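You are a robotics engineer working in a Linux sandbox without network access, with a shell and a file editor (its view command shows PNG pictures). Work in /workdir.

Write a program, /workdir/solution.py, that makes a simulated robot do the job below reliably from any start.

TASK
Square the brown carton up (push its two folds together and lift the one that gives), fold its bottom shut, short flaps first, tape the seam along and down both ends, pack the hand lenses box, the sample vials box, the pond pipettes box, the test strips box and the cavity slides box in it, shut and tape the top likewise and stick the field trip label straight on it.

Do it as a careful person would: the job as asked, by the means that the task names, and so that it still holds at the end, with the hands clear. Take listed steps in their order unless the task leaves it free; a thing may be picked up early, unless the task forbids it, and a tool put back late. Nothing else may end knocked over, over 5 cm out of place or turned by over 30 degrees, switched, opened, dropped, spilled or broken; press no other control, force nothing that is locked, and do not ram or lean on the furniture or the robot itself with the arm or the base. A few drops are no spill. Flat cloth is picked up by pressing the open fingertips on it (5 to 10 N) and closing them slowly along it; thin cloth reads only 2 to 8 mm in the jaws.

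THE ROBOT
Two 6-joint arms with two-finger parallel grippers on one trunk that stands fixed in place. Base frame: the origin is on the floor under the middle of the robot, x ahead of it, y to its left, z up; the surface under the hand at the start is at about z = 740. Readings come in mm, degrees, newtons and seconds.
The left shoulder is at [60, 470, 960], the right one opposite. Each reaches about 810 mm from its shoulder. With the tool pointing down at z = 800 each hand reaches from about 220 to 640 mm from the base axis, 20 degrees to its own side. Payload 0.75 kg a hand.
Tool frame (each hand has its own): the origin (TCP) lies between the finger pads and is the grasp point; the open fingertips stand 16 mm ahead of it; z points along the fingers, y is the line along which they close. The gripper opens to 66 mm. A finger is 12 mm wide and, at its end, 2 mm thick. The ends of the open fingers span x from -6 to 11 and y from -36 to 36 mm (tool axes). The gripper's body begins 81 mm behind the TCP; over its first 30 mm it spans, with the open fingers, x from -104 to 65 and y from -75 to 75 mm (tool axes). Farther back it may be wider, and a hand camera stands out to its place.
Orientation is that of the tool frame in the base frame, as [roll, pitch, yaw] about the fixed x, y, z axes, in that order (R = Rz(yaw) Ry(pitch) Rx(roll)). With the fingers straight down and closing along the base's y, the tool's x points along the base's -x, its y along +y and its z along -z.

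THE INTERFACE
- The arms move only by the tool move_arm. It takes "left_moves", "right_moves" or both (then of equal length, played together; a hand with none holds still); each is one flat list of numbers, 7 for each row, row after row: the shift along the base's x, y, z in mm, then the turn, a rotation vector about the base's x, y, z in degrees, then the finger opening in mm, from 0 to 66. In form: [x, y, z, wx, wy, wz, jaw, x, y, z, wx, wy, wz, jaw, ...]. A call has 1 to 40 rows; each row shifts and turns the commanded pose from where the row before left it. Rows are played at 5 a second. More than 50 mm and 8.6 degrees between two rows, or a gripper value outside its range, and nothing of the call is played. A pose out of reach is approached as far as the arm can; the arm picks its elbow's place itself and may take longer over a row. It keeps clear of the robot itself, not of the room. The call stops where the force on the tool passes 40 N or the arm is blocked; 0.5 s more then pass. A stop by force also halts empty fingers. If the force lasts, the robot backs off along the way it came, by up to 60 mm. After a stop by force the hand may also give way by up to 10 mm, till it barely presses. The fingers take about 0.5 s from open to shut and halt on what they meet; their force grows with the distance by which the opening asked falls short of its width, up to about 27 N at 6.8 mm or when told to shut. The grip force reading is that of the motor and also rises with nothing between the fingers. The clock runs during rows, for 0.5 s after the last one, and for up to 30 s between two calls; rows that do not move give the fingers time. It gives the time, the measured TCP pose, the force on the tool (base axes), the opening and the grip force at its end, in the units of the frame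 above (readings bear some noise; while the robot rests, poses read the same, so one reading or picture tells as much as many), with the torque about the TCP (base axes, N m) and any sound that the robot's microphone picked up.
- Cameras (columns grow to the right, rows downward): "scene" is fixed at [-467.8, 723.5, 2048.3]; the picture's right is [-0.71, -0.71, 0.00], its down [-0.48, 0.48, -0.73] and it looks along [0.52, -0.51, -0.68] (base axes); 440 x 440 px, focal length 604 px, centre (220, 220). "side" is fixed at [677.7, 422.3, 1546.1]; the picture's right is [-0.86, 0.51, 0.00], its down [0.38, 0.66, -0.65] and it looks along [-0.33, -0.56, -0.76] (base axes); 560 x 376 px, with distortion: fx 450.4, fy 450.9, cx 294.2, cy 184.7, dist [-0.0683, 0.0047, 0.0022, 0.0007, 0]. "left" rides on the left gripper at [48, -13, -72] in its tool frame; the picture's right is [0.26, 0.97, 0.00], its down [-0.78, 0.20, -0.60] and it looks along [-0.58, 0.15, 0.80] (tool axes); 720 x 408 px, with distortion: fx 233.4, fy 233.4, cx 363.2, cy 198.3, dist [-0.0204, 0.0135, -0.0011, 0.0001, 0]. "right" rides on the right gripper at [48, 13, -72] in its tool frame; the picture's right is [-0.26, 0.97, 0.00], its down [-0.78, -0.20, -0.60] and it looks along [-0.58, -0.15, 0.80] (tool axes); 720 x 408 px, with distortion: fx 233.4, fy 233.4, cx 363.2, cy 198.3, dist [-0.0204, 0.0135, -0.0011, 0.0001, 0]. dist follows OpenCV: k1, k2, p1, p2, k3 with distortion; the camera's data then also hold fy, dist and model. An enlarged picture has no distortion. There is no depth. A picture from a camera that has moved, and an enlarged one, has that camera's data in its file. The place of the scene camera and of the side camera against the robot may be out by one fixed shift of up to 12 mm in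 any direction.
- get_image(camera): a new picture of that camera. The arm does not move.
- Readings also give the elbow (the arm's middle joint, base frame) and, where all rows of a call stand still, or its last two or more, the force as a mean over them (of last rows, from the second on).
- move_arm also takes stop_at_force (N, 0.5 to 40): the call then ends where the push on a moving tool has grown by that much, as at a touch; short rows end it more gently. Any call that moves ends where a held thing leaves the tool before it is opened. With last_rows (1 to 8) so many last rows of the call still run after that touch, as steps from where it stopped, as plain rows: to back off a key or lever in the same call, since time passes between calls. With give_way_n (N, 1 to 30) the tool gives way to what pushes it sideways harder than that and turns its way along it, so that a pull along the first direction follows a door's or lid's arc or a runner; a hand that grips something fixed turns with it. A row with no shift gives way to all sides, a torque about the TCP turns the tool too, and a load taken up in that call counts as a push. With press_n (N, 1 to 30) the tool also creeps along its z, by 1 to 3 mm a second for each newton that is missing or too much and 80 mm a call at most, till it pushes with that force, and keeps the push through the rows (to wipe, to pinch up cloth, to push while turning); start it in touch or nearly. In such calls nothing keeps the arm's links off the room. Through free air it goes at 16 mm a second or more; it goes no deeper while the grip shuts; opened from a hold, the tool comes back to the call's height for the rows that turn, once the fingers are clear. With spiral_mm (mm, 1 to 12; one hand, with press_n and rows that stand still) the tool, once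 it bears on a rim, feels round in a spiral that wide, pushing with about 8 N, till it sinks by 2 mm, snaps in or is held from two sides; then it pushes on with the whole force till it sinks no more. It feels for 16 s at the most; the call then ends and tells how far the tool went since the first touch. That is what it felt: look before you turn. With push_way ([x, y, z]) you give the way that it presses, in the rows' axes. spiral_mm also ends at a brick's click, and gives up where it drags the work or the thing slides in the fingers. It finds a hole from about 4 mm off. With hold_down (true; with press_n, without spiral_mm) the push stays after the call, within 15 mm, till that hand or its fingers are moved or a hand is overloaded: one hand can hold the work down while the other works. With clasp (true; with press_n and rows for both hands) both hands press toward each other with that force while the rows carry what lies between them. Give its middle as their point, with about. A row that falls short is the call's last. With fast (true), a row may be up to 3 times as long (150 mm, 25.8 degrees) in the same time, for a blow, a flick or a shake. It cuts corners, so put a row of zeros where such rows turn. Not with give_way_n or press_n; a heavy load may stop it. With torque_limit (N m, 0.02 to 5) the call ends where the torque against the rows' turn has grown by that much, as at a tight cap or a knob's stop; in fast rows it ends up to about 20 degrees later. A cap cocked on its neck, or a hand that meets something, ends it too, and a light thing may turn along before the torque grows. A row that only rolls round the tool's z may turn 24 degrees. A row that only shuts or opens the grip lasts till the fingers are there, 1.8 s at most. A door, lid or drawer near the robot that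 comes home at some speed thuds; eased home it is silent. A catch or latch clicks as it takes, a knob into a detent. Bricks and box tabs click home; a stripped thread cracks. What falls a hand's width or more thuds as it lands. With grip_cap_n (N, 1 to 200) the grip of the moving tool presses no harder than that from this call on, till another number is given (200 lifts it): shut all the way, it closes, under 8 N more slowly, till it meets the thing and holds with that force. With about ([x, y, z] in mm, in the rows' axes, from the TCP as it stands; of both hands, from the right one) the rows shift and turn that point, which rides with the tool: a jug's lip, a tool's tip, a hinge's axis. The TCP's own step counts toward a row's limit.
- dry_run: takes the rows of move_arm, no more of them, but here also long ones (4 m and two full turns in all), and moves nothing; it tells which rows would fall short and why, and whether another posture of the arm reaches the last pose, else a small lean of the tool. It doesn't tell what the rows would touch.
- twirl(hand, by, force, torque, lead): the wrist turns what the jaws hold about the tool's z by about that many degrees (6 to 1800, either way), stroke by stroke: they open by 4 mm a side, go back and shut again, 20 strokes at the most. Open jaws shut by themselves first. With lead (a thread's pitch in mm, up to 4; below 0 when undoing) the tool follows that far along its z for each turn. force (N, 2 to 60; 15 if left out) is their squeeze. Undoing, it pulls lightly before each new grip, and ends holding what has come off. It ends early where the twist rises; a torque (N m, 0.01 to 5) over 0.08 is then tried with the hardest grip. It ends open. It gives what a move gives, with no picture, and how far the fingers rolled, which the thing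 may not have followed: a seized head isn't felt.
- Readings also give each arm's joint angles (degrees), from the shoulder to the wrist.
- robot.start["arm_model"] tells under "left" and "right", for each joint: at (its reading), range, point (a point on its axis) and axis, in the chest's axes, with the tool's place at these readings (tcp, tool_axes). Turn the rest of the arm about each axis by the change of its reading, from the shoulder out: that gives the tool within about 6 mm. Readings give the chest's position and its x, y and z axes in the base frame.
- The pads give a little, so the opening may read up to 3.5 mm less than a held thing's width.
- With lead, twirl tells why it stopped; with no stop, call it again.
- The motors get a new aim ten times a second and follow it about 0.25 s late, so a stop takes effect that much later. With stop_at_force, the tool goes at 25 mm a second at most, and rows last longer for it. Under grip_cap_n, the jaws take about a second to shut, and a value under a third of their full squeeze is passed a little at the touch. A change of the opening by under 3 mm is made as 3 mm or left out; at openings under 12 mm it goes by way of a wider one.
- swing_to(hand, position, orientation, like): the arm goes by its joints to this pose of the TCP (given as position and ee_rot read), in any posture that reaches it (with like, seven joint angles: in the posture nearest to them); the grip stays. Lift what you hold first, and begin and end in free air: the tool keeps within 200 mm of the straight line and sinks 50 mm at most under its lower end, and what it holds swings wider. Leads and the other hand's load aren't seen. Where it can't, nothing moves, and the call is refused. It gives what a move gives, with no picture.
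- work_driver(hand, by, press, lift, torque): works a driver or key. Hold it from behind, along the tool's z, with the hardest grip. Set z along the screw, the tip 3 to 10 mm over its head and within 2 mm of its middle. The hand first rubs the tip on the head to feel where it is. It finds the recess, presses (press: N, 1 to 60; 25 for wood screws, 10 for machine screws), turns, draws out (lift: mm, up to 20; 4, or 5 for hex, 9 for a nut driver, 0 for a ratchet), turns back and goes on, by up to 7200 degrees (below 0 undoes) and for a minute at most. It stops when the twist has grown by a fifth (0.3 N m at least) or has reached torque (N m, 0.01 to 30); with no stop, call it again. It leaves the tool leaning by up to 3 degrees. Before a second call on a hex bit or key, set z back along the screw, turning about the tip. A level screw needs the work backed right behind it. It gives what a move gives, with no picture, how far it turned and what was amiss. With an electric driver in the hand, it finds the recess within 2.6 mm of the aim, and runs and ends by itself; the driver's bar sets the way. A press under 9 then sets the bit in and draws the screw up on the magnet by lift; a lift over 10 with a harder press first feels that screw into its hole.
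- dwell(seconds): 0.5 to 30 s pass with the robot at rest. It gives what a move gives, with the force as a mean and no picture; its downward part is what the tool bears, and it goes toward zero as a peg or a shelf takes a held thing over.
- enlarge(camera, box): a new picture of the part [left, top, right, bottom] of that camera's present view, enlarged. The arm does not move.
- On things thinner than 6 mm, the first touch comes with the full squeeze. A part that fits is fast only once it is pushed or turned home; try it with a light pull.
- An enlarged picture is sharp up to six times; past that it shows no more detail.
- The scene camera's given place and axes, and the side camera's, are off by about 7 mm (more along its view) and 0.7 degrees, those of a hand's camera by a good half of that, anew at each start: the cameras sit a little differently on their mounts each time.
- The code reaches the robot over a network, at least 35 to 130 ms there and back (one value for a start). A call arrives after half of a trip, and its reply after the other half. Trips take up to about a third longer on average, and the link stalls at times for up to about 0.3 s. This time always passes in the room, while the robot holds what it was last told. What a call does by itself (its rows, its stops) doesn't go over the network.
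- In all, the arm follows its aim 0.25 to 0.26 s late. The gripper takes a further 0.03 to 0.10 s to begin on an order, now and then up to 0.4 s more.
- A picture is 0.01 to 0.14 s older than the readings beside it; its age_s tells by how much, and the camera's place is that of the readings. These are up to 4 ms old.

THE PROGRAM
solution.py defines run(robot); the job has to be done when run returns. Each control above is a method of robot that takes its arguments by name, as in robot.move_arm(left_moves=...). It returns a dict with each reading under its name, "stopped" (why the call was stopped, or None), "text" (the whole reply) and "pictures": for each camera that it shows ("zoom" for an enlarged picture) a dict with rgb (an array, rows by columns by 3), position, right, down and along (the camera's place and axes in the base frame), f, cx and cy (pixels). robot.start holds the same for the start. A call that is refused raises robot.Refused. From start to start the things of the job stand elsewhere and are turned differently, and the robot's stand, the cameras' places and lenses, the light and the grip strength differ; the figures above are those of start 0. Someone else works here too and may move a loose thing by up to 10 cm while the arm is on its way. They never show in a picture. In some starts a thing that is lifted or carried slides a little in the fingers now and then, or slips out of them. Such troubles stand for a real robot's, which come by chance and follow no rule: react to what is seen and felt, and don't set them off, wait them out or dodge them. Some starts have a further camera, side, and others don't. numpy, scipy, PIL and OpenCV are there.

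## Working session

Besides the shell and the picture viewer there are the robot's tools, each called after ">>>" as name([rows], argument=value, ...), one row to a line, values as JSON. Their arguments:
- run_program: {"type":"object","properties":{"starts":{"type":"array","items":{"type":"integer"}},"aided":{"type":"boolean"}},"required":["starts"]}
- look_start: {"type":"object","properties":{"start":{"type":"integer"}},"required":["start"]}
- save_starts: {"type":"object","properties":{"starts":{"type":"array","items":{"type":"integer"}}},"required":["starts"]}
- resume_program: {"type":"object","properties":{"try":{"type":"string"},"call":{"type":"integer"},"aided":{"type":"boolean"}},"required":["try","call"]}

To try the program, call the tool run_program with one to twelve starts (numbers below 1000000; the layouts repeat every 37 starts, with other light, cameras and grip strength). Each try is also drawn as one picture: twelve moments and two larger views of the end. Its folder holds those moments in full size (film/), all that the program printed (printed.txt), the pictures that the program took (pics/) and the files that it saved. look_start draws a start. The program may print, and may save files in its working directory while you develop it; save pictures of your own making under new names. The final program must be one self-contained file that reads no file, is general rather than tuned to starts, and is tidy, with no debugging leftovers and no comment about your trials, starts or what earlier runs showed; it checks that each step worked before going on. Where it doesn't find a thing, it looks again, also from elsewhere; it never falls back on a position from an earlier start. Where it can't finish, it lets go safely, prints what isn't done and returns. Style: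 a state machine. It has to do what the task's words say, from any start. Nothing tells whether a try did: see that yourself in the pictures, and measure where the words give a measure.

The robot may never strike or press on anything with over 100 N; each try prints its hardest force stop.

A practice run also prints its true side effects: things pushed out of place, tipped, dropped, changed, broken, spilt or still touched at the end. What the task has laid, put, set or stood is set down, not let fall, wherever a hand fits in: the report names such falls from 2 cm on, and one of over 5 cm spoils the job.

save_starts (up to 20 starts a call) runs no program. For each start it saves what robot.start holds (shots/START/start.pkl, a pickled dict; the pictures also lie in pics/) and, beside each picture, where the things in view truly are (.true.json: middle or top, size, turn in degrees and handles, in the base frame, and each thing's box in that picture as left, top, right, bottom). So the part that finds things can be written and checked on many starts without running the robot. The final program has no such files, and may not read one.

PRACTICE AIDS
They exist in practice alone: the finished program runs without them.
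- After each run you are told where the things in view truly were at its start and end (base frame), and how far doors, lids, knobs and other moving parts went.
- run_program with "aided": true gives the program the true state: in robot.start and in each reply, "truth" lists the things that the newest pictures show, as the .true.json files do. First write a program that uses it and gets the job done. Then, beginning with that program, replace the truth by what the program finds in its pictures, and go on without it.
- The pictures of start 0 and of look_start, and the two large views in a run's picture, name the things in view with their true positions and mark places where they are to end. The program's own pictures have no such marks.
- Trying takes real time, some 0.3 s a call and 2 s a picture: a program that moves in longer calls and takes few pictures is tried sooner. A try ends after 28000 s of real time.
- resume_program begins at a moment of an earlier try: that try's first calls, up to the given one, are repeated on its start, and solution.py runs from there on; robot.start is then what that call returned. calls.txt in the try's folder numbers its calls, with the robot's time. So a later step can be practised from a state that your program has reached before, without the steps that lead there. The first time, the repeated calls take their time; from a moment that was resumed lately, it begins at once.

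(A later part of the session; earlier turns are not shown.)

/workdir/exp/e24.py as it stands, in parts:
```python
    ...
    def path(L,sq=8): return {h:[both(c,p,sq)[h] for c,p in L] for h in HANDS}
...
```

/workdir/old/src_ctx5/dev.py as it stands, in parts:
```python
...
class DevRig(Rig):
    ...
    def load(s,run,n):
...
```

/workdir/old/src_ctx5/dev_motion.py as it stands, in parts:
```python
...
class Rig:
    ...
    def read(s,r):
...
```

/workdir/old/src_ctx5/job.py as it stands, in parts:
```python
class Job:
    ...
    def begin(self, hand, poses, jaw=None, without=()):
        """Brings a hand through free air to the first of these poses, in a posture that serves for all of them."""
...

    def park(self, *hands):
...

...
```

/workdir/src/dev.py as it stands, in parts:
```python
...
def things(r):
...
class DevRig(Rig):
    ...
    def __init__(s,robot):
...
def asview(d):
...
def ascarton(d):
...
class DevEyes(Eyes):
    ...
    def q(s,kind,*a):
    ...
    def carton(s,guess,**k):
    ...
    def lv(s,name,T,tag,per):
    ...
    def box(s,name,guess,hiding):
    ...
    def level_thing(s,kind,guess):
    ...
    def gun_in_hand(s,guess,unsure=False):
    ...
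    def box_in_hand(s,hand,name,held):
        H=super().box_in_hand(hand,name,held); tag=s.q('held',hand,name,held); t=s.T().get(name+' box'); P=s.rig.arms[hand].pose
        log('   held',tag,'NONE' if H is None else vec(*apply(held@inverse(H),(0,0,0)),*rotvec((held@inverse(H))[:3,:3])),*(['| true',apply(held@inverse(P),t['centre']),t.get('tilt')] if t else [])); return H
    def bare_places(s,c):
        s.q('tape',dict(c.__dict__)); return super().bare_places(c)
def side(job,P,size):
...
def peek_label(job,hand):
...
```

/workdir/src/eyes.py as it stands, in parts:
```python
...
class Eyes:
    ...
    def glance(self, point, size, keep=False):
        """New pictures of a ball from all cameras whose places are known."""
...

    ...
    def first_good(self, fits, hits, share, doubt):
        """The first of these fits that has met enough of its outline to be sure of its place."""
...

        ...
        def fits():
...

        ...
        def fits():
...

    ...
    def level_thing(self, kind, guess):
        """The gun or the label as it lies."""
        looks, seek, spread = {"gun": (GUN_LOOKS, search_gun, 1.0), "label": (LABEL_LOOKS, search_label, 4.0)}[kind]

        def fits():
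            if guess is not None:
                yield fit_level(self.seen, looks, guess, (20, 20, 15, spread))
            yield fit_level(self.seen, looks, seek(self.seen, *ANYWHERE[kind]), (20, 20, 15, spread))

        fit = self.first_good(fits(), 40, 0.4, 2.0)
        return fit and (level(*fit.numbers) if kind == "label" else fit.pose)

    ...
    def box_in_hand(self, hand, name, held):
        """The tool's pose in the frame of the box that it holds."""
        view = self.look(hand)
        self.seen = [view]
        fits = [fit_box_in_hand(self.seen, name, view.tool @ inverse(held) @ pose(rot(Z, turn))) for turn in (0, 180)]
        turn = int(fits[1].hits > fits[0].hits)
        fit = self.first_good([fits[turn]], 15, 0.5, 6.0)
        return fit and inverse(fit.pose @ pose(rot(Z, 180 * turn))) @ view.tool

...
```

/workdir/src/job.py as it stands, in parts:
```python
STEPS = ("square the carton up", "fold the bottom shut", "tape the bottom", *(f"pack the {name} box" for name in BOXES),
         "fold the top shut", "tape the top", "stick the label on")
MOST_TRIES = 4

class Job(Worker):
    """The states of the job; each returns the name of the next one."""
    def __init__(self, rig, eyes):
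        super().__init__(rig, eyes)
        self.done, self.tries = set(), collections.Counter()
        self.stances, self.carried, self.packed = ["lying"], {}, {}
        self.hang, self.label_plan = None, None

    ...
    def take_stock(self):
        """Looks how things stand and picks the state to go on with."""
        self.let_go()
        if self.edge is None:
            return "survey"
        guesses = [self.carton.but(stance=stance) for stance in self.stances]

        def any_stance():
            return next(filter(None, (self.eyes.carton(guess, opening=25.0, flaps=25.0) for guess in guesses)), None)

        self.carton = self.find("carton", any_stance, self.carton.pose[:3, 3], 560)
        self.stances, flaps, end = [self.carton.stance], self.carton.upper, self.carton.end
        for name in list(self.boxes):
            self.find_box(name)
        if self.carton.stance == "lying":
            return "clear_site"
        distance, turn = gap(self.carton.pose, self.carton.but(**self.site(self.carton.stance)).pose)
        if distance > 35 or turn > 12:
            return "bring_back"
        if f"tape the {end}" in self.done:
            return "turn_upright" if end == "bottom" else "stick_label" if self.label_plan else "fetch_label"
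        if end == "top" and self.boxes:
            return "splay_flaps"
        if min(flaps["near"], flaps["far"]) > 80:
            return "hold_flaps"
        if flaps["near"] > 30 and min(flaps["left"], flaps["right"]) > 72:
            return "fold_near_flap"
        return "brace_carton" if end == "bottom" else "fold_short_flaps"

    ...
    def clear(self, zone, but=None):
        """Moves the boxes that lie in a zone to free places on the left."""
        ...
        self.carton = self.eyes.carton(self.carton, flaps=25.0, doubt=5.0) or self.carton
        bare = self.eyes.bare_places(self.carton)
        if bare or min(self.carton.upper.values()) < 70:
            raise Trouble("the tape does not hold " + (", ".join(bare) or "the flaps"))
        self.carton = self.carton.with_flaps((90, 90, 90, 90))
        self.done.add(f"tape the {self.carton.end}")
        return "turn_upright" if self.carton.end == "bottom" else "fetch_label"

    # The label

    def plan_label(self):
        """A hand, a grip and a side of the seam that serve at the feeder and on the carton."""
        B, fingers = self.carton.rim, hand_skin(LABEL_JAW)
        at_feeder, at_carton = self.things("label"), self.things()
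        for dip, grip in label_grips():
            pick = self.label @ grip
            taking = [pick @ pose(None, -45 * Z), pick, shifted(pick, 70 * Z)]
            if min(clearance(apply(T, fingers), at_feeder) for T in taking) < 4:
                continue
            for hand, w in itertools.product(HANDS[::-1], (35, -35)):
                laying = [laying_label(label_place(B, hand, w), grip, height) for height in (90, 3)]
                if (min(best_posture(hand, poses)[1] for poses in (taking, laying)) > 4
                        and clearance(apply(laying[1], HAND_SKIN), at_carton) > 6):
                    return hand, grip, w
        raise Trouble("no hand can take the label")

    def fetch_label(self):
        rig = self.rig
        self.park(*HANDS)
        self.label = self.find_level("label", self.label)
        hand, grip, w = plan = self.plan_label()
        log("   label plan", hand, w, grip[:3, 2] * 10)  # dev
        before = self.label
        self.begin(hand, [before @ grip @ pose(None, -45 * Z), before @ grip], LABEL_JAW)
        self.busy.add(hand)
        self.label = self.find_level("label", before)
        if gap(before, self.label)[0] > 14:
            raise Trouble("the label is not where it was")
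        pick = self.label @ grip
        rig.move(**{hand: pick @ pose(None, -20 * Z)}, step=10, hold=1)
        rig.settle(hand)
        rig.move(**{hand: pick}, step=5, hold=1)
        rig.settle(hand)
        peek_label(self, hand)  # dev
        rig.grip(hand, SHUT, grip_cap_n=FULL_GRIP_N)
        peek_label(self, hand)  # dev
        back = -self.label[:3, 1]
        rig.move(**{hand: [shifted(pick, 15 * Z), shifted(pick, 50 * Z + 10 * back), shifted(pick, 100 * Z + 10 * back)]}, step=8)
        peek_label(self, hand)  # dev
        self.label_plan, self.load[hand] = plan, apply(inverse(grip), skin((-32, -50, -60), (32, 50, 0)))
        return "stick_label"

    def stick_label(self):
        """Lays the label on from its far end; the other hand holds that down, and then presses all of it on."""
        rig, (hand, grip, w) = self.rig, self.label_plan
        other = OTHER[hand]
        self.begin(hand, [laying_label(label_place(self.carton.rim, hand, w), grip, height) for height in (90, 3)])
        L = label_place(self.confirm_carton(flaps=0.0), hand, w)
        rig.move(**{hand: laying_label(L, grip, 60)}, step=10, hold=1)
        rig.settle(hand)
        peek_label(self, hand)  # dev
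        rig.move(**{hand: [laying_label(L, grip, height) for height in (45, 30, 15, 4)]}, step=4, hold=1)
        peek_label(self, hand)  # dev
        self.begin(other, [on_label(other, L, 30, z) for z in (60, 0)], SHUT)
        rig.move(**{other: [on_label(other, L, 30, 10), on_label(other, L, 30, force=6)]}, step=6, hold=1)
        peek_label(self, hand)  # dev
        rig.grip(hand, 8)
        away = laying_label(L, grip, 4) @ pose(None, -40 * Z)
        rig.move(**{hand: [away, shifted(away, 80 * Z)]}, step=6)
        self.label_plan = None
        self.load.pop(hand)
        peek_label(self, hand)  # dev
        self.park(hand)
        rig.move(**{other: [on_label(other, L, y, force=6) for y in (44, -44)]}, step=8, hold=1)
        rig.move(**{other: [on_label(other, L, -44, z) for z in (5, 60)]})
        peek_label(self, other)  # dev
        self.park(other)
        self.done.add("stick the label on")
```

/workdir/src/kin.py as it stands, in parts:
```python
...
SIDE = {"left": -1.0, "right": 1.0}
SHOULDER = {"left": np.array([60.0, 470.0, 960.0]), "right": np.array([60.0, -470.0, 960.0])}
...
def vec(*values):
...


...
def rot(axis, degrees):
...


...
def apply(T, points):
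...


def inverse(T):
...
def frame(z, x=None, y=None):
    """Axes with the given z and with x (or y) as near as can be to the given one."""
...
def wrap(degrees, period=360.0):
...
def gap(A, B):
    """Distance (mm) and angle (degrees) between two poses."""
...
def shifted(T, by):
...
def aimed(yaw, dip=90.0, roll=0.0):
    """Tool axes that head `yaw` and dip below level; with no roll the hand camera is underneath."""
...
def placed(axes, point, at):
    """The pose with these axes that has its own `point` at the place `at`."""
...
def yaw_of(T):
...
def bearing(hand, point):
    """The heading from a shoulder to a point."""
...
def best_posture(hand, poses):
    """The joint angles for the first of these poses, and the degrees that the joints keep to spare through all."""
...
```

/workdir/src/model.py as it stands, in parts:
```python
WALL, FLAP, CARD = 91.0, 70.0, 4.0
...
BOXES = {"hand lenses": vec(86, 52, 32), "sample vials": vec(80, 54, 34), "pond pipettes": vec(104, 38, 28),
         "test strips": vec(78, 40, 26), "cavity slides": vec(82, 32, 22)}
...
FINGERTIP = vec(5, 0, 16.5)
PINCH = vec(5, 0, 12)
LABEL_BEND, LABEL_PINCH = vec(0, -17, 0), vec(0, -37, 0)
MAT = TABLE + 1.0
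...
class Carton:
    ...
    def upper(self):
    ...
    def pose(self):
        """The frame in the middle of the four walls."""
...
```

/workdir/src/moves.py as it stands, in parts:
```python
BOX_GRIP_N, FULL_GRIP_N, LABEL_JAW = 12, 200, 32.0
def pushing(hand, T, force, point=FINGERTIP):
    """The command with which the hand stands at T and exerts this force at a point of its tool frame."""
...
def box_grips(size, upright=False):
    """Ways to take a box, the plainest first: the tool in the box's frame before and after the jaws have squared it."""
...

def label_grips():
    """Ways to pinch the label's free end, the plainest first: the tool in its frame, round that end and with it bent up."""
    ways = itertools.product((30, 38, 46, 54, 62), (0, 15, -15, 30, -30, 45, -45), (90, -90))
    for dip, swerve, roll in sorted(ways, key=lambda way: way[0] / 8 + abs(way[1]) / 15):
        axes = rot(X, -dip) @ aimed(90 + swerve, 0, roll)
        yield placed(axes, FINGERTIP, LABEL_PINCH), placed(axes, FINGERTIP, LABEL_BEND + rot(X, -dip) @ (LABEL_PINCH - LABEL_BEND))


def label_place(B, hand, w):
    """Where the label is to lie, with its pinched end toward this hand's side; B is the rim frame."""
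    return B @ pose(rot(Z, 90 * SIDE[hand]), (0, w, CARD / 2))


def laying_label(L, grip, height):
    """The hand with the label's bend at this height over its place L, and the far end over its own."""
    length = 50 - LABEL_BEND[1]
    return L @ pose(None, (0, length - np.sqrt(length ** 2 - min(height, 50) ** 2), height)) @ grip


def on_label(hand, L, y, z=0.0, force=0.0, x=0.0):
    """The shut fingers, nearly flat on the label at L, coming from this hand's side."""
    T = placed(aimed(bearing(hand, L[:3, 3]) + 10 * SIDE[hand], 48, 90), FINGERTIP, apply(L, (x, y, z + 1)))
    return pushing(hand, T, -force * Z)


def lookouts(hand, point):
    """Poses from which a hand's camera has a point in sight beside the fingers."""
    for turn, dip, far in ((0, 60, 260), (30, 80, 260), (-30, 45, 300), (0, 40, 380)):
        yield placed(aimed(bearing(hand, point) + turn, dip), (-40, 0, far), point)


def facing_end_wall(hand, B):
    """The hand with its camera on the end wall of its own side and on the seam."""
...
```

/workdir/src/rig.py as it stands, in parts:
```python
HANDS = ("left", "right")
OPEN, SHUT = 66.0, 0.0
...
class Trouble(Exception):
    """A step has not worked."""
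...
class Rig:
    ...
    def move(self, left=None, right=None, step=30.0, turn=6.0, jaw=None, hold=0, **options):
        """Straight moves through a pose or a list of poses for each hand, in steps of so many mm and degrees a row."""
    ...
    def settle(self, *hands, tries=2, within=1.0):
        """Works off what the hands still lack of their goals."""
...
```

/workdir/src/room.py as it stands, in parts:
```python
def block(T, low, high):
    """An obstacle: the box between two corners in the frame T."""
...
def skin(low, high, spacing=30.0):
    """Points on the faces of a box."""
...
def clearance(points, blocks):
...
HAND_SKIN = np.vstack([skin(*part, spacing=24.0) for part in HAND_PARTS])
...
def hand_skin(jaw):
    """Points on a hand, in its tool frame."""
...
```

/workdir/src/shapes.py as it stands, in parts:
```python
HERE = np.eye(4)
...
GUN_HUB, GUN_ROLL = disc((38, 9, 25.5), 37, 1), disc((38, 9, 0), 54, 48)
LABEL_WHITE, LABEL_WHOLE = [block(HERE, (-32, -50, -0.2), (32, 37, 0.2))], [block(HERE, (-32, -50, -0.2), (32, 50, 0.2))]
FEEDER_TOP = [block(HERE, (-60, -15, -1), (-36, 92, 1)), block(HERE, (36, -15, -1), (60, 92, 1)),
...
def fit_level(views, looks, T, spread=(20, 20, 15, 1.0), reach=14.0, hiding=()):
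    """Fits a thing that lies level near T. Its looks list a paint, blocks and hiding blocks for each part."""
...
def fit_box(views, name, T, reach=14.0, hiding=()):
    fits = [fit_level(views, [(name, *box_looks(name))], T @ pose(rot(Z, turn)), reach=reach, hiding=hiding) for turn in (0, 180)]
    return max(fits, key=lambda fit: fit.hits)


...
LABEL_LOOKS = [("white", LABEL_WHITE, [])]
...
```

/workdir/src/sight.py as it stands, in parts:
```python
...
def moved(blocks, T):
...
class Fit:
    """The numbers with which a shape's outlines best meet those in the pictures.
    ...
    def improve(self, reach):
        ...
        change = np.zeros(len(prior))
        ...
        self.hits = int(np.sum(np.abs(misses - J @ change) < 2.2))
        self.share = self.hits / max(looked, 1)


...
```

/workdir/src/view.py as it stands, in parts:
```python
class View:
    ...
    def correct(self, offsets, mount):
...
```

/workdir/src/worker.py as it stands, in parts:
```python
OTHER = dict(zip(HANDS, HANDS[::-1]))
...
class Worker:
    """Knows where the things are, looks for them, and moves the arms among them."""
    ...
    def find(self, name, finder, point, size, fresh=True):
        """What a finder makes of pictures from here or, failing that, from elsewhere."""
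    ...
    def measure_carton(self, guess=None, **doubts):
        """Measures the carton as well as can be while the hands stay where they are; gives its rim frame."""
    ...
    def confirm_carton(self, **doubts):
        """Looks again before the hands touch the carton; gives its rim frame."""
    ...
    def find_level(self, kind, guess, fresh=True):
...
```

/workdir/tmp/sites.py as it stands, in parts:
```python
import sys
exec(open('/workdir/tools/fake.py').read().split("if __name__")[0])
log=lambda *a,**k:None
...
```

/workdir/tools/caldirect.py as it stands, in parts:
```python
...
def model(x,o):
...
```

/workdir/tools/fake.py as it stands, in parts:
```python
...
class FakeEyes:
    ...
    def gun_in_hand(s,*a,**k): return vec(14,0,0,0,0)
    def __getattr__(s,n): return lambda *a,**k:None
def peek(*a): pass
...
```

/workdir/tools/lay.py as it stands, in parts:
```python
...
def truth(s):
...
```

>>> run_program(starts=[8], aided=true)

```text
start 8: the program ran to its end; ended at 138 s after 88 calls; force stops 0; side effects: none; picture: runs/093_start8/film.png
truly, at the start (base frame, mm): brown carton middle [390.0, -133.0, 743.0], turned -90.0 degrees; hand lenses box middle [283.0, 62.0, 756.0], turned -134.0 degrees; brown carton inside top [350.0, -133.0, 815.0], turned -90.0 degrees; sample vials box middle [438.0, 75.0, 757.0], turned 179.0 degrees; pond pipettes box middle [421.0, 240.0, 754.0], turned -88.0 degrees; test strips box middle [286.0, 250.0, 753.0], turned -109.0 degrees; cavity slides box middle [590.0, 115.0, 751.0], turned 120.0 degrees; field trip label middle [598.0, -108.0, 815.0], turned -90.0 degrees; brown carton back wall middle [390.0, -273.0, 752.0], turned to 178.0 degrees (shut 90.0, open 0.0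); brown carton back top flap middle [471.0, -273.0, 752.0], turned to 0.0 degrees (shut 90.0, open 0.0); brown carton front top flap middle [471.0, -133.0, 743.0], turned to 0.0 degrees (shut 90.0, open 0.0); brown carton left wall middle [390.0, -98.0, 750.0], turned to 2.0 degrees (shut 90.0, open 0.0); brown carton back bottom flap middle [309.0, -273.0, 752.0], turned to 0.0 degrees (shut 90.0, open 0.0); brown carton left top flap middle [467.0, -98.0, 750.0], turned to 0.0 degrees (shut 90.0, open 0.0); brown carton front bottom flap middle [309.0, -133.0, 743.0], turned to 0.0 degrees (shut 90.0, open 0.0); brown carton left bottom flap middle [313.0, -98.0, 750.0], turned to 0.0 degrees (shut 90.0, open 0.0)
truly, at the end (base frame, mm): brown carton middle [394.0, -134.0, 743.0], turned -91.0 degrees; hand lenses box middle [283.0, 62.0, 756.0], turned -134.0 degrees; brown carton inside top [354.0, -133.0, 815.0], turned -91.0 degrees; sample vials box middle [438.0, 75.0, 757.0], turned 179.0 degrees; pond pipettes box middle [421.0, 240.0, 754.0], turned -88.0 degrees; test strips box middle [286.0, 250.0, 753.0], turned -109.0 degrees; cavity slides box middle [590.0, 115.0, 751.0], turned 120.0 degrees; field trip label middle [391.0, -122.0, 752.0], turned 0.0 degrees; red tape gun middle [439.0, -519.0, 769.0], turned 10.0 degrees; brown carton right wall middle [391.0, -309.0, 746.0], turned to 2.0 degrees (shut 90.0, open 0.0); brown carton back bottom flap middle [311.0, -273.0, 752.0], turned to 0.0 degrees (shut 90.0, open 0.0); brown carton back wall middle [392.0, -274.0, 752.0], turned to 178.0 degrees (shut 90.0, open 0.0); brown carton right top flap middle [469.0, -310.0, 746.0], turned to -0.0 degrees (shut 90.0, open 0.0); brown carton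 back top flap middle [473.0, -275.0, 752.0], turned to 0.0 degrees (shut 90.0, open 0.0)
truly, parts that move: brown carton back wall turns from 90 (shut) to 0 (open) degrees: 178 at the start, 178 to 178 on the way, 178 at the end; brown carton back top flap turns from 90 (shut) to 0 (open) degrees: 0 at the start, 0 to 0 on the way, 0 at the end; brown carton front top flap turns from 90 (shut) to 0 (open) degrees: 0 at the start, 0 to 0 on the way, 0 at the end; brown carton left wall turns from 90 (shut) to 0 (open) degrees: 2 at the start, 2 to 2 on the way, 2 at the end; brown carton back bottom flap turns from 90 (shut) to 0 (open) degrees: 0 at the start, 0 to 0 on the way, 0 at the end; brown carton left top flap turns from 90 (shut) to 0 (open) degrees: 0 at the start, 0 to 0 on the way, 0 at the end; brown carton front bottom flap turns from 90 (shut) to 0 (open) degrees: 0 at the start, 0 to 0 on the way, 0 at the end; brown carton left bottom flap turns from 90 (shut) to 0 (open) degrees: 0 at the start, 0 to 0 on the way, 0 at the end
```

```bash
cd /workdir && d=$(ls -d runs/* | sort -V | tail -1); cut -c1-200 $d/log.txt | tail -n +19; python3 tools/vs.py $(basename $d) 4 300 57-100
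```

```text
   LABEL 49 w 14.0 tip [ 566.6 -109.5  826.8] e [-0.9 -0.7 -6.1] [ 599.9 -109.2  822. ] yaw -90 tilt 0 [815.0, 829.0]
   LABEL 51 w 0.0 tip [ 570.2 -109.   834.1] e [ 2.6 -0.4  1.2] [ 603.9 -109.2  829. ] yaw -90 tilt 6 [815.0, 843.0]
   LABEL 53 w 0.0 tip [ 575.4 -108.9  921.4] e [-0.6 -0.3 -5.8] [ 595.9 -109.2  890. ] yaw -89 tilt 53 [851.0, 930.0]
   LABEL 56 w 0.0 tip [ 391.5 -126.8  875.5] e [ 0.2  0.3 -1.9] [ 389.9 -106.6  845. ] yaw -0 tilt 53 [806.0, 885.0]
== label_held 56 t0
   LABEL 58 w 0.0 tip [ 392.2 -150.   768.2] e [ 0.9 -0.6 -2.2] [ 389.9 -116.6  764. ] yaw -0 tilt 1 [750.0, 777.0]
== label_laid 58 t0
59 t95 l p[379.7 -77.  802.8] e[-3.  -0.2 -3.5] F[-5.  8.  4.] w0.0 
60 t96 l p[380.1 -77.4 773.5] e[-2.6 -0.7 -2.7] F[-4.  6.  6.] w0.0 
61 t98 l p[379.7 -77.7 765. ] e[ 1.5 -7.  14.5] F[-6.  8. 14.] w0.0 
62 t100 l p[379.8 -78.7 773. ] e[-2.9 -2.  -3.3] F[ 3. -4. -7.] w0.0 
63 t101 l p[ 381.1 -109.1  774.1] e[-1.7  0.7 -2.2] F[-6. 10.  4.] w0.0 
64 t104 l p[ 381.7 -110.2  766.2] e[ 3.3 -7.  17.3] F[-9. 13. 17.] w0.0 
   LABEL 65 w 0.0 tip [ 392.9 -151.3  767.9] e [ 1.5 -2.  -2.5] [ 389.9 -117.6  764. ] yaw -0 tilt 2 [750.0, 777.0]
== label_pinned 65 t0
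66 t105 r p[ 387.1 -163.5  778.6] e[ 0.8 -2.7 -3.7] F[-1. -1.  3.] w12.0 
   LABEL 67 w 12.0 tip [ 392.1 -152.1  766.7] e [ 0.8 -2.7 -3.7] [ 389.9 -120.6  761. ] yaw -0 tilt 2 [750.0, 771.0]
68 t107 r p[ 385.3 -168.9  775.8] e[-1.   0.  -3.5] F[1. 2. 2.] w12.0 
   LABEL 69 w 12.0 tip [ 390.3 -157.4  763.9] e [-1.   0.  -3.5] [ 389.9 -122.6  758. ] yaw -0 tilt 2 [750.0, 766.0]
70 t108 r p[ 384.2 -177.   773.7] e[-2.1 -0.1 -5.6] F[ 3.  3. -5.] w12.0 
   LABEL 71 w 12.0 tip [ 389.  -165.6  761.7] e [-2.1 -0.1 -5.6] [ 389.9 -123.6  754. ] yaw -0 tilt 2 [750.0, 759.0]
72 t110 r p[ 384.9 -185.8  776.9] e[-1.5 -0.9 -2.3] F[ 6.  4. -8.] w12.0 
   LABEL 73 w 12.0 tip [ 389.7 -174.4  765. ] e [-1.5 -0.9 -2.3] [ 390.9 -123.6  754. ] yaw -0 tilt 2 [750.0, 758.0]
74 t111 r p[ 385.6 -196.5  777.6] e[-0.8  0.4 -1.7] F[ 6.  4. -8.] w12.0 
   LABEL 75 w 12.0 tip [ 390.5 -185.   765.6] e [-0.8  0.4 -1.7] [ 390.9 -123.6  754. ] yaw -0 tilt 2 [750.0, 758.0]
76 t114 r p[ 386.3 -210.8  817.2] e[-0.1  0.1 -2. ] F[ 7.  3. -7.] w12.0 
   LABEL 77 w 12.0 tip [ 391.2 -199.3  805.3] e [-0.1  0.1 -2. ] [ 390.9 -123.6  754. ] yaw -0 tilt 2 [750.0, 758.0]
78 t116 l p[ 379.  -109.6  808. ] e[-3.8  0.2 -8.3] F[ 4. -7. -7.] w0.0 
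   LABEL 79 w 12.0 tip [ 390.9 -199.4  805.5] e [-0.4  0.  -1.8] [ 390.9 -123.6  753. ] yaw -0 tilt 2 [750.0, 755.0]
80 t117 r p[ 385.7 -211.   818.2] e[-0.8 -0.1 -1. ] F[ 5.  3. -6.] w0.0 
81 t123 r p[ 389.7 -164.6  824.7] e[ 0.3  0.9 -1.5] F[ 6.  3. -6.] w0.0 
82 t124 r p[ 387.7 -165.6  771.1] e[-1.8 -0.1 -5.1] F[-4. -3.  5.] w0.0 
83 t126 r p[ 389.9 -163.8  768.5] e[ 5.   5.8 10.5] F[-9. -8. 23.] w0.0 
   LABEL 84 w 0.0 tip [ 391.8 -151.7  756.4] e [ 5.   5.8 10.5] [ 391.9 -122.6  752. ] yaw -0 tilt 2 [750.0, 754.0]
85 t128 r p[ 389.7 -165.3  823.4] e[ 0.3  0.2 -2.9] F[ 6.  4. -7.] w0.0 
   LABEL 86 w 0.0 tip [ 391.6 -153.3  811.1] e [ 0.3  0.2 -2.9] [ 391.9 -122.6  752. ] yaw -0 tilt 2 [750.0, 754.0]
```

View /workdir/tmp/a.png

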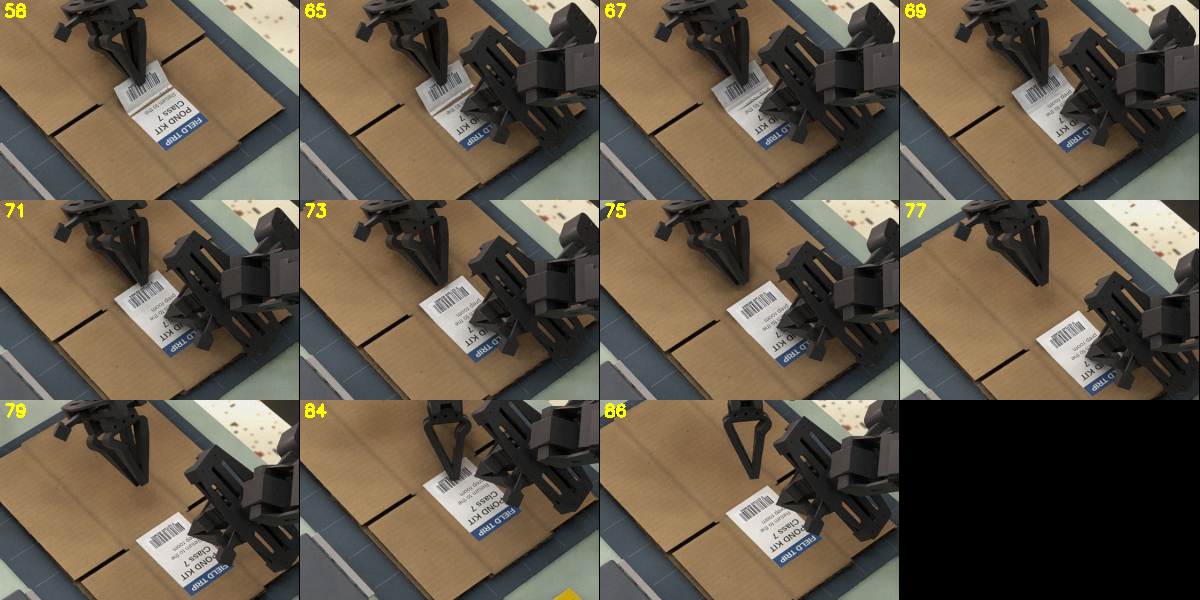

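```bash
cd /workdir
python3 - <<'E'
p='src/moves.py'; s=open(p).read()
a=s.index('def label_grips'); b=s.index('def lookouts')
s=s[:a]+'''def label_grips():
    """Ways to pinch the label's free end, the plainest first: how far that is bent up, and the tool in its frame."""
    ways = itertools.product((30, 38, 46, 54, 62), (0, 15, -15, 30, -30, 45, -45), (90, -90))
    for dip, swerve, roll in sorted(ways, key=lambda way: abs(way[0] - 44) / 8 + abs(way[1]) / 12):
        yield dip, placed(aimed(90 + swerve, 0, roll), FINGERTIP, LABEL_PINCH)


def label_place(B, hand, w):
    """Where the label is to lie, with its pinched end toward this hand's side; B is the rim frame."""
    return B @ pose(rot(Z, 90 * SIDE[hand]), (0, w, CARD / 2 + 0.5))


def round_label(L, grip, back=0.0):
    """The open jaws round the free end of the label at L."""
    return placed(holding_label(L, grip)[:3, :3], FINGERTIP + back * Z, apply(L, LABEL_PINCH))


def holding_label(L, grip, height=0.0, back=0.0):
    """The hand on the bent-up end of the label, whose bend is so high over its place L and whose far end over its own."""
    dip, pinch = grip
    length = LABEL_HALF[1] - LABEL_BEND[1]
    drawn = length - np.sqrt(length ** 2 - min(height, length * np.sin(np.radians(dip + 6))) ** 2)
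    return L @ placed(rot(X, -dip), LABEL_BEND, LABEL_BEND + (0, drawn - back, height)) @ pinch


def on_label(hand, L, y, z=0.0, force=0.0):
    """The shut fingers on the middle line of the label at L, coming from this hand's side."""
    T = placed(aimed(bearing(hand, L[:3, 3]) + 10 * SIDE[hand], 46, 90), FINGERTIP, apply(L, (0, y, z + 1)))
    return pushing(hand, T, -force * Z)


'''+s[b:]
open(p,'w').write(s)

p='src/model.py'; s=open(p).read()
s=s.replace("LABEL_BEND, LABEL_PINCH = vec(0, -17, 0), vec(0, -37, 0)","LABEL_HALF, LABEL_BEND, LABEL_PINCH = vec(32, 50, 0.2), vec(0, -17, 0), vec(0, -37, 0)")
open(p,'w').write(s)

p='src/shapes.py'; s=open(p).read()
s=s.replace("LABEL_WHITE, LABEL_WHOLE = [block(HERE, (-32, -50, -0.2), (32, 37, 0.2))], [block(HERE, (-32, -50, -0.2), (32, 50, 0.2))]",
"LABEL_WHITE, LABEL_WHOLE = [block(HERE, -LABEL_HALF, LABEL_HALF - 13 * Y)], [block(HERE, -LABEL_HALF, LABEL_HALF)]")
s=s.replace("    return max(fits, key=lambda fit: fit.hits)\n","    return max(fits, key=lambda fit: fit.score)\n")
s+='''

def fit_label_in_hand(views, T):
    """Fits how a held label is turned and shifted from the pose T, and how far it droops."""
    def slid(numbers):
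        return placed(rot(Z, numbers[0]), LABEL_PINCH, LABEL_PINCH + (numbers[1], numbers[2], 0))

    def shape(numbers):
        drooping = placed(rot(X, -numbers[3]), LABEL_PINCH, LABEL_PINCH + numbers[4] * Z)
        return [("white", moved(LABEL_WHITE, T @ slid(numbers) @ drooping), [])]

    fit = Fit(views, shape, (0, 0, 0, 6, 0), (3, 4, 4, 5, 2), 14.0, 4.0)
    fit.pose = T @ slid(fit.numbers)
    return fit
'''
open(p,'w').write(s)

p='src/sight.py'; s=open(p).read()
s=s.replace("        self.share = self.hits / max(looked, 1)\n","        self.share, self.score = self.hits / max(looked, 1), 3 * self.hits - 2 * looked\n")
open(p,'w').write(s)

p='src/eyes.py'; s=open(p).read()
s=s.replace('"label": (LABEL_LOOKS, search_label, 4.0)','"label": (LABEL_LOOKS, search_label, 1.5)')
s=s.replace("turn = int(fits[1].hits > fits[0].hits)","turn = int(fits[1].score > fits[0].score)")
s=s.replace('''    def bare_places(''','''    def label_in_hand(self, hand, pinch):
        """The tool's pose in the frame of the label that it holds."""
        tool = self.rig.arms[hand].pose
        fit = self.first_good([fit_label_in_hand([view for view in self.seen if view.hand != hand], tool @ inverse(pinch))],
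                              25, 0.4, 3.0)
        return fit and inverse(fit.pose) @ tool

    def label_at(self, L):
        """The label, if it lies flat near L."""
        fit = self.first_good([fit_level(self.seen, LABEL_LOOKS, L, (12, 12, 8, 1.0))], 40, 0.5, 2.0)
        return fit and fit.pose

    def bare_places(''')
open(p,'w').write(s)

p='src/job.py'; s=open(p).read()
a=s.index('    # The label\n')
s=s[:a]+'''    # The label

    def plan_label(self):
        """A hand, a grip and a side of the seam that serve at the feeder and on the carton."""
        B, fingers = self.carton.rim, hand_skin(LABEL_JAW)
        at_feeder, at_carton = self.things("label"), self.things()
        for grip in label_grips():
            taking = [round_label(self.label, grip, 45), round_label(self.label, grip), holding_label(self.label, grip, 85, 45)]
            if min(clearance(apply(T, fingers), at_feeder) for T in taking) < 3:
                continue
            for hand, w in itertools.product(HANDS[::-1], (36, -36)):
                L = label_place(B, hand, w)
                laying = [holding_label(L, grip, 100), holding_label(L, grip), holding_label(L, grip, 40, 50)]
                pressing = [on_label(OTHER[hand], L, y, z) for y, z in ((90, 60), (-6, 0))]
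                if (min(best_posture(*way)[1] for way in ((hand, taking), (hand, laying), (OTHER[hand], pressing))) > 3
                        and clearance(apply(laying[1], HAND_SKIN), at_carton) > 5):
                    return hand, grip, w
        raise Trouble("no hand can take the label")

    def fetch_label(self):
        """Pinches the end of the label that stands out from the feeder, and peels the label off."""
        rig = self.rig
        self.park(*HANDS)
        self.label = before = self.find_level("label", self.label)
        hand, grip, w = self.plan_label()
        log("   label plan", hand, w, grip[0], grip[1][:3, 2] * 10)  # dev
        self.begin(hand, [round_label(before, grip, back) for back in (45, 0)], LABEL_JAW)
        self.busy.add(hand)
        self.label = L = self.find_level("label", before)
        if gap(before, L)[0] > 14:
            raise Trouble("the label is not where it was")
        rig.move(**{hand: [round_label(L, grip, back) for back in (20, 0)]}, step=8, hold=1)
        rig.settle(hand)
        rig.move(**{hand: holding_label(L, grip, 2)}, jaw={hand: 14}, step=4, hold=1)
        rig.grip(hand, SHUT, grip_cap_n=FULL_GRIP_N)
        peek_label(self, hand)  # dev
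        rig.move(**{hand: [holding_label(L, grip, *at) for at in ((15, 2), (45, 20), (85, 45))]}, step=8)
        self.eyes.glance(L[:3, 3], 300)
        if self.eyes.label_at(L) is not None:
            raise Trouble("the label is still on the feeder")
        self.label_plan, self.load[hand] = (hand, grip, w), apply(inverse(grip[1]), skin(-LABEL_HALF - 12 * Z, LABEL_HALF))
        return "lay_label"

    def lay_label(self):
        """Lays the label on the carton, far end first."""
        rig, (hand, grip, w) = self.rig, self.label_plan
        L, other = label_place(self.carton.rim, hand, w), OTHER[hand]
        self.busy.add(hand)
        self.begin(hand, [holding_label(L, grip, height) for height in (100, 0)])
        self.begin(other, [on_label(other, L, y, z) for y, z in ((90, 60), (-6, 0))], SHUT)
        L = label_place(self.confirm_carton(flaps=0.0), hand, w)
        pinch = self.find("label", lambda: self.eyes.label_in_hand(hand, grip[1]), rig.arms[hand].pose[:3, 3], 260)
        grip = grip[0], pinch
        self.begin(other, [on_label(other, L, y, z) for y, z in ((90, 60), (-6, 0))], SHUT)
        rig.move(**{hand: holding_label(L, grip, 75)}, step=10, hold=1)
        rig.settle(hand)
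        rig.move(**{hand: [holding_label(L, grip, height) for height in (60, 45, 30, 15, 3)]}, step=4, hold=1)
        self.label_plan = hand, grip, w
        peek_label(self, hand)  # dev
        return "press_label"

    def dab(self, hand, L, places):
        for y in places:
            self.rig.move(**{hand: [self.rig.arms[hand].goal if y == places[0] else on_label(hand, L, y + 8, 10),
                                    on_label(hand, L, y, 10)]}, step=12)
            self.rig.move(**{hand: on_label(hand, L, y, force=8)}, step=5, hold=2)

    def press_label(self):
        """The other hand presses the label on and holds it while the fingers come free; they then press their end on."""
        rig, (hand, grip, w) = self.rig, self.label_plan
        L, other = label_place(self.carton.rim, hand, w), OTHER[hand]
        self.label_plan, self.stuck = None, inverse(self.carton.rim) @ L
        del self.load[hand]
        self.dab(other, L, (42, 26, 10, -5))
        rig.grip(hand, 12)
        rig.move(**{hand: [holding_label(L, grip, 1, back) for back in (8, 36)]}, step=3, hold=1)
        rig.move(**{hand: holding_label(L, grip, 40, 50)}, step=8)
        peek_label(self, hand)  # dev
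        rig.move(**{other: [on_label(other, L, -5, 10), on_label(other, L, 60, 60)]}, step=12)
        self.busy.clear()
        self.park(other)
        self.begin(hand, [on_label(hand, L, -10, z) for z in (50, 0)], SHUT)
        self.dab(hand, L, (-10, -26, -42))
        rig.move(**{hand: [on_label(hand, L, -42, z) for z in (10, 60)]}, step=12)
        return "check_label"

    def check_label(self):
        self.park(*HANDS)
        B = self.measure_carton(flaps=0.0)
        L = self.find("label", lambda: self.eyes.label_at(B @ self.stuck), B[:3, 3], 300)
        log("   label on carton", apply(inverse(B), L[:3, 3]), wrap(yaw_of(L) - yaw_of(B), 90))  # dev
        if abs(wrap(yaw_of(L) - yaw_of(B), 90)) < 5:
            self.done.add("stick the label on straight")
'''
s=s.replace('"stick the label on")\nMOST','"stick the label on straight")\nMOST')
s=s.replace("self.hang, self.label_plan = None, None","self.hang, self.label_plan, self.stuck = None, None, None")
s=s.replace('''            return "turn_upright" if end == "bottom" else "stick_label" if self.label_plan else "fetch_label"
''','''            if end == "bottom":
                return "turn_upright"
            return "lay_label" if self.label_plan else "fetch_label" if self.stuck is None else "check_label"
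''')
open(p,'w').write(s)

p='src/dev.py'; s=open(p).read()
s=s.replace("    def bare_places(s,c):","""    def label_in_hand(s,hand,pinch):
        H=super().label_in_hand(hand,pinch); log('   label held',s.q('lheld',hand,pinch,s.rig.arms[hand].pose),s.last.numbers); return H
    def label_at(s,L):
        T=super().label_at(L); return s.lv('field trip label',T,s.q('lat',L),360)
    def bare_places(s,c):""")
s=s.replace("tag=s.q('held',hand,name,held)","tag=s.q('held',hand,name,held,s.rig.arms[hand].pose)")
open(p,'w').write(s)

p='tools/fake.py'; s=open(p).read()
s=s.replace("    def __getattr__","    def label_in_hand(s,h,p): return p\n    def label_at(s,L): return L if L[2,3]>825 else None\n    def __getattr__")
open(p,'w').write(s)
E
cat > tools/req.py <<'E'
# replay saved vision queries: req.py 'RUNGLOB' KINDS [a-b]   (import for queries())
import sys; exec(open('/workdir/tools/lib.py').read())
def log(*a,**k):
    if not QUIET: print(*[round(float(x),2) if isinstance(x,(float,np.floating)) else x for x in a])
QUIET=False
class Stub: pass
def queries(pat,kinds=None,lo=0,hi=10**6):
    for run in sorted(glob.glob('/workdir/runs/'+pat)):
        st=sorted(glob.glob(run+'/state_*.pkl'),key=lambda f:int(f.split('_')[-1][:-4]))
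        if not st: continue
        d=pickle.load(open(st[-1],'rb')); cache={}
        if 'eyes' not in d: continue
        def view(n):
            if n not in cache:
                if len(cache)>40: cache.clear()
                v=asview(pickle.load(open(f'{run}/pics/v{n:04d}.pkl','rb'))); cache[n]=v
                if v.hand: v.correct(d['arms'][v.hand]['offsets'],d['arms'][v.hand]['mount']); v.cast=d['eyes']['casts'].get(v.hand,v.cast)
            return cache[n]
        for f in sorted(glob.glob(run+'/pics/q*.pkl'),key=lambda f:[int(x) for x in os.path.basename(f)[1:-4].split('_')]):
            n=int(os.path.basename(f)[1:5]); kind,a,ns,T=pickle.load(open(f,'rb'))
            if (kinds and kind not in kinds) or not lo<=n<=hi: continue
            e=DevEyes.__new__(DevEyes); e.rig=Stub(); e.rig.n=n; e.rig.truth=e.rig.fresh=T; e.seen=[view(k) for k in ns]; e.casts,e.fixes=d['eyes']['casts'],d['eyes']['fixes']
            e.q=lambda kind,*a,e=e:f'#{e.rig.n} '+''.join(v.cam[:2] if not v.hand else v.cam[0].upper() for v in e.seen[-6:])+f' {e.last.hits} {e.last.share:.2f} d{e.last.doubts[:3].max():.1f}'
            e.glance=lambda *a,**k:None; e.look=lambda *a,e=e,**k:e.seen[0]; arm=Stub(); e.rig.right=arm; e.rig.arms={h:arm for h in HANDS}; arm.pose=a[-1] if len(a) else None
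            yield os.path.basename(run),n,kind,a,e
def redo(kind,a,e):
    if kind=='carton': return e.carton(ascarton(a[0]),**a[1])
    if kind=='box': return e.box(*a)
    if kind in('gun','label'): return e.level_thing(kind,*a)
    if kind=='hang': return e.gun_in_hand(*a[:2])
    if kind=='held': return e.box_in_hand(*a[:3])
    if kind=='lheld': return e.label_in_hand(*a[:2])
    if kind=='lat': return e.label_at(*a)
    if kind=='tape': e.last=Stub(); e.q=lambda *a:''; return e.bare_places(ascarton(a[0]))
if __name__=='__main__' and sys.argv[0].endswith('req.py'):
    r=[int(x) for x in sys.argv[3].split('-')] if len(sys.argv)>3 else [0,10**6]; last=None
    for run,n,kind,a,e in queries(sys.argv[1],sys.argv[2].split(','),r[0],r[-1]):
        if run!=last: print('##',run); last=run
        redo(kind,a,e)
E
python3 tools/req.py '092*' box; python3 tools/fake.py 8 | tail -8 | cut -c1-150
```

```text
## 092_start21
   hand lenses  #32 LRLRLR 457 0.98 d0.6 [293.5 127.8 756.  173.8] | err [-0.5  2.8  0.   0.8] 
   sample vials #32 LRLRLR 555 0.90 d0.7 [584.8 195.7 757.  113. ] | err [-2.2  3.7  0.   0. ] 
   pond pipette #32 LRLRLR 397 0.91 d0.4 [316.5 251.7 754.  -74.3] | err [-1.5  2.7  0.  -0.3] 
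   test strips  #32 LRLRLR 434 0.87 d0.7 [502.3 109.  753.   -4.5] | err [ 0.3  3.   0.  -0.5] 
   cavity slide #32 LRLRLR 367 0.83 d0.6 [414.  112.3 751.  -77.4] | err [-1.   3.3  0.   0.6] 
## 092_start8
   hand lenses  #32 LRLRLR 579 0.97 d0.5 [ 282.9   60.1  756.  -134. ] | err [-0.1 -1.9  0.   0. ] 
   sample vials #32 LRLRLR 616 0.96 d0.5 [437.8  73.2 757.  179. ] | err [-0.2 -1.8  0.  -0. ] 
   pond pipette #32 LRLRLR 335 0.96 d0.5 [420.7 238.7 754.  -87.5] | err [-0.3 -1.3  0.   0.5] 
   test strips  #32 LRLRLR 424 0.93 d0.5 [ 284.5  248.7  753.  -109. ] | err [-1.5 -1.3  0.  -0. ] 
   cavity slide #32 LRLRLR 619 0.94 d0.7 [591.6 115.6 751.  119.8] | err [ 1.6  0.6  0.  -0.2] 
8 put_gun_back {'left': array([ 99, 999]), 'right': array([27., 94.])} t774
8 check_tape {'left': array([19., 73.]), 'right': array([ 48., 136.])} t789
   label plan right 36 54 [ 0. 10.  0.]
8 fetch_label {'left': array([ 32., 153.]), 'right': array([16., 76.])} t810
8 lay_label {'left': array([ 19., 144.]), 'right': array([ 35., 152.])} t828
8 press_label {'left': array([16., 97.]), 'right': array([  6., 110.])} t865
   label on carton [ 0.  36.   2.5] 0.0
The job is done.
```

```bash
cd /workdir && (python3 tools/fake.py $(seq 0 18) > tmp/f1.txt 2>&1 & python3 tools/fake.py $(seq 19 36) > tmp/f2.txt 2>&1; wait); cat tmp/f1.txt tmp/f2.txt | grep -v "The job is done" | cut -c1-170; cat tmp/f1.txt tmp/f2.txt | grep -c "job is done"
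```

```text
pack_boxes: the left arm cannot reach [579.  90. 835.]
0 TROUBLE pack_boxes the left arm cannot reach [579.  90. 835.]
pack_boxes: no hand can take the cavity slides box
1 TROUBLE pack_boxes no hand can take the cavity slides box
pack_boxes: no hand can take the hand lenses box
2 TROUBLE pack_boxes no hand can take the hand lenses box
clear_site: the left arm cannot reach [488.  37. 824.]
4 TROUBLE clear_site the left arm cannot reach [488.  37. 824.]
clear_site: the left arm cannot reach [509. 112. 836.]
5 TROUBLE clear_site the left arm cannot reach [509. 112. 836.]
clear_site: no hand can take the pond pipettes box
7 TROUBLE clear_site no hand can take the pond pipettes box
pack_boxes: the left arm cannot reach [591. 100. 823.]
9 TROUBLE pack_boxes the left arm cannot reach [591. 100. 823.]
10 clear_site {'left': array([-1., 23.]), 'right': array([ 99, 999])} t124
clear_site: the left arm cannot reach [262.   5. 824.]
11 TROUBLE clear_site the left arm cannot reach [262.   5. 824.]
pack_boxes: no hand can take the cavity slides box
13 TROUBLE pack_boxes no hand can take the cavity slides box
Traceback (most recent call last):
  File "/workdir/tools/fake.py", line 49, in <module>
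    try: JOB.run()
         ~~~~~~~^^
  File "/workdir/src/job.py", line 21, in run
    state = getattr(self, state)()
  File "/workdir/src/job.py", line 97, in survey
    self.carton = self.find("carton", lambda: eyes.carton(flat, anywhere=True), middle, 600, fresh=False)
                  ~~~~~~~~~^^^^^^^^^^^^^^^^^^^^^^^^^^^^^^^^^^^^^^^^^^^^^^^^^^^^^^^^^^^^^^^^^^^^^^^^^^^^^^
  File "/workdir/src/worker.py", line 55, in find
    found = finder()
  File "/workdir/src/job.py", line 97, in <lambda>
    self.carton = self.find("carton", lambda: eyes.carton(flat, anywhere=True), middle, 600, fresh=False)
                                              ~~~~~~~~~~~^^^^^^^^^^^^^^^^^^^^^
  File "/workdir/tools/fake.py", line 27, in carton
    c=TR['brown carton']; return Carton('lying',*apply(P(c),(70,0,0))[:2],c['yaw'],2)
      ~~^^^^^^^^^^^^^^^^
KeyError: 'brown carton'
clear_site: the left arm cannot reach [272.  95. 834.]
20 TROUBLE clear_site the left arm cannot reach [272.  95. 834.]
pack_boxes: the left arm cannot reach [541.  67. 836.]
22 TROUBLE pack_boxes the left arm cannot reach [541.  67. 836.]
pack_boxes: no hand can take the sample vials box
28 TROUBLE pack_boxes no hand can take the sample vials box
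31 clear_site {'left': array([-3., 26.]), 'right': array([ 99, 999])} t84
pack_boxes: no hand can take the cavity slides box
31 TROUBLE pack_boxes no hand can take the cavity slides box
32 pack_boxes {'left': array([-0., 17.]), 'right': array([ 8., 18.])} t667
pack_boxes: no hand can take the cavity slides box
34 TROUBLE pack_boxes no hand can take the cavity slides box
clear_site: the left arm cannot reach [528.  25. 831.]
35 TROUBLE clear_site the left arm cannot reach [528.  25. 831.]
18
```

```bash
cd /workdir && cat > tmp/b1.py <<'E'
import sys; exec(open('/workdir/tools/lib.py').read()); sys.path.insert(0,'/workdir/tools'); from lay import truth
P=lambda t:pose(rot(Z,t['yaw']),t['centre'])
for s in range(37):
    T=truth(s); out=[]
    j=Job.__new__(Job); Worker.__init__(j,None,None); j.boxes={n:P(T[n+' box']) for n in BOXES if n+' box' in T}
    if 'field trip label' in T: j.label=P(T['field trip label'])
    for n,B in j.boxes.items():
        res={}
        for h in HANDS:
            reach=[(g,hd) for g,hd in box_grips(BOXES[n]) if best_posture(h,[shifted(B@g,60*Z),B@g,B@hd,shifted(B@hd,60*Z)])[1]>3]
            free=[g for g,hd in reach if all(clearance(apply(shifted(B@g,z*Z),hand_skin(OPEN)),j.things(n))>3 for z in (0,20,40,60))]
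            res[h]=(len(reach),len(free))
            if free: break
        if not any(r[1] for r in res.values()):
            c=B[:3,3]; out.append(f"{n} {c[:2]} r{np.linalg.norm((c-SHOULDER['left'])[:2]):.0f} rel{wrap(yaw_of(B)-bearing('left',c),180):.0f} | rr{np.linalg.norm((c-SHOULDER['right'])[:2]):.0f} rel{wrap(yaw_of(B)-bearing('right',c),180):.0f} {res}")
    if out or len(j.boxes)<5: print(s,len(j.boxes),*out,sep='\n   ')
E
python3 tmp/b1.py
```

```text
0
   5
   hand lenses [578.  86.] r645 rel-66 | rr760 rel30 {'left': (0, 0), 'right': (0, 0)}
13
   5
   cavity slides [538.  14.] r661 rel-55 | rr680 rel36 {'left': (0, 0), 'right': (29, 0)}
16
   5
   pond pipettes [648.  90.] r700 rel79 | rr812 rel2 {'left': (0, 0), 'right': (0, 0)}
17
   5
   cavity slides [572.  91.] r637 rel73 | rr760 rel-12 {'left': (0, 0), 'right': (0, 0)}
31
   5
   cavity slides [640. 183.] r647 rel80 | rr873 rel6 {'left': (0, 0), 'right': (0, 0)}
32
   5
   cavity slides [561. 144.] r598 rel85 | rr792 rel1 {'left': (0, 0), 'right': (0, 0)}
```

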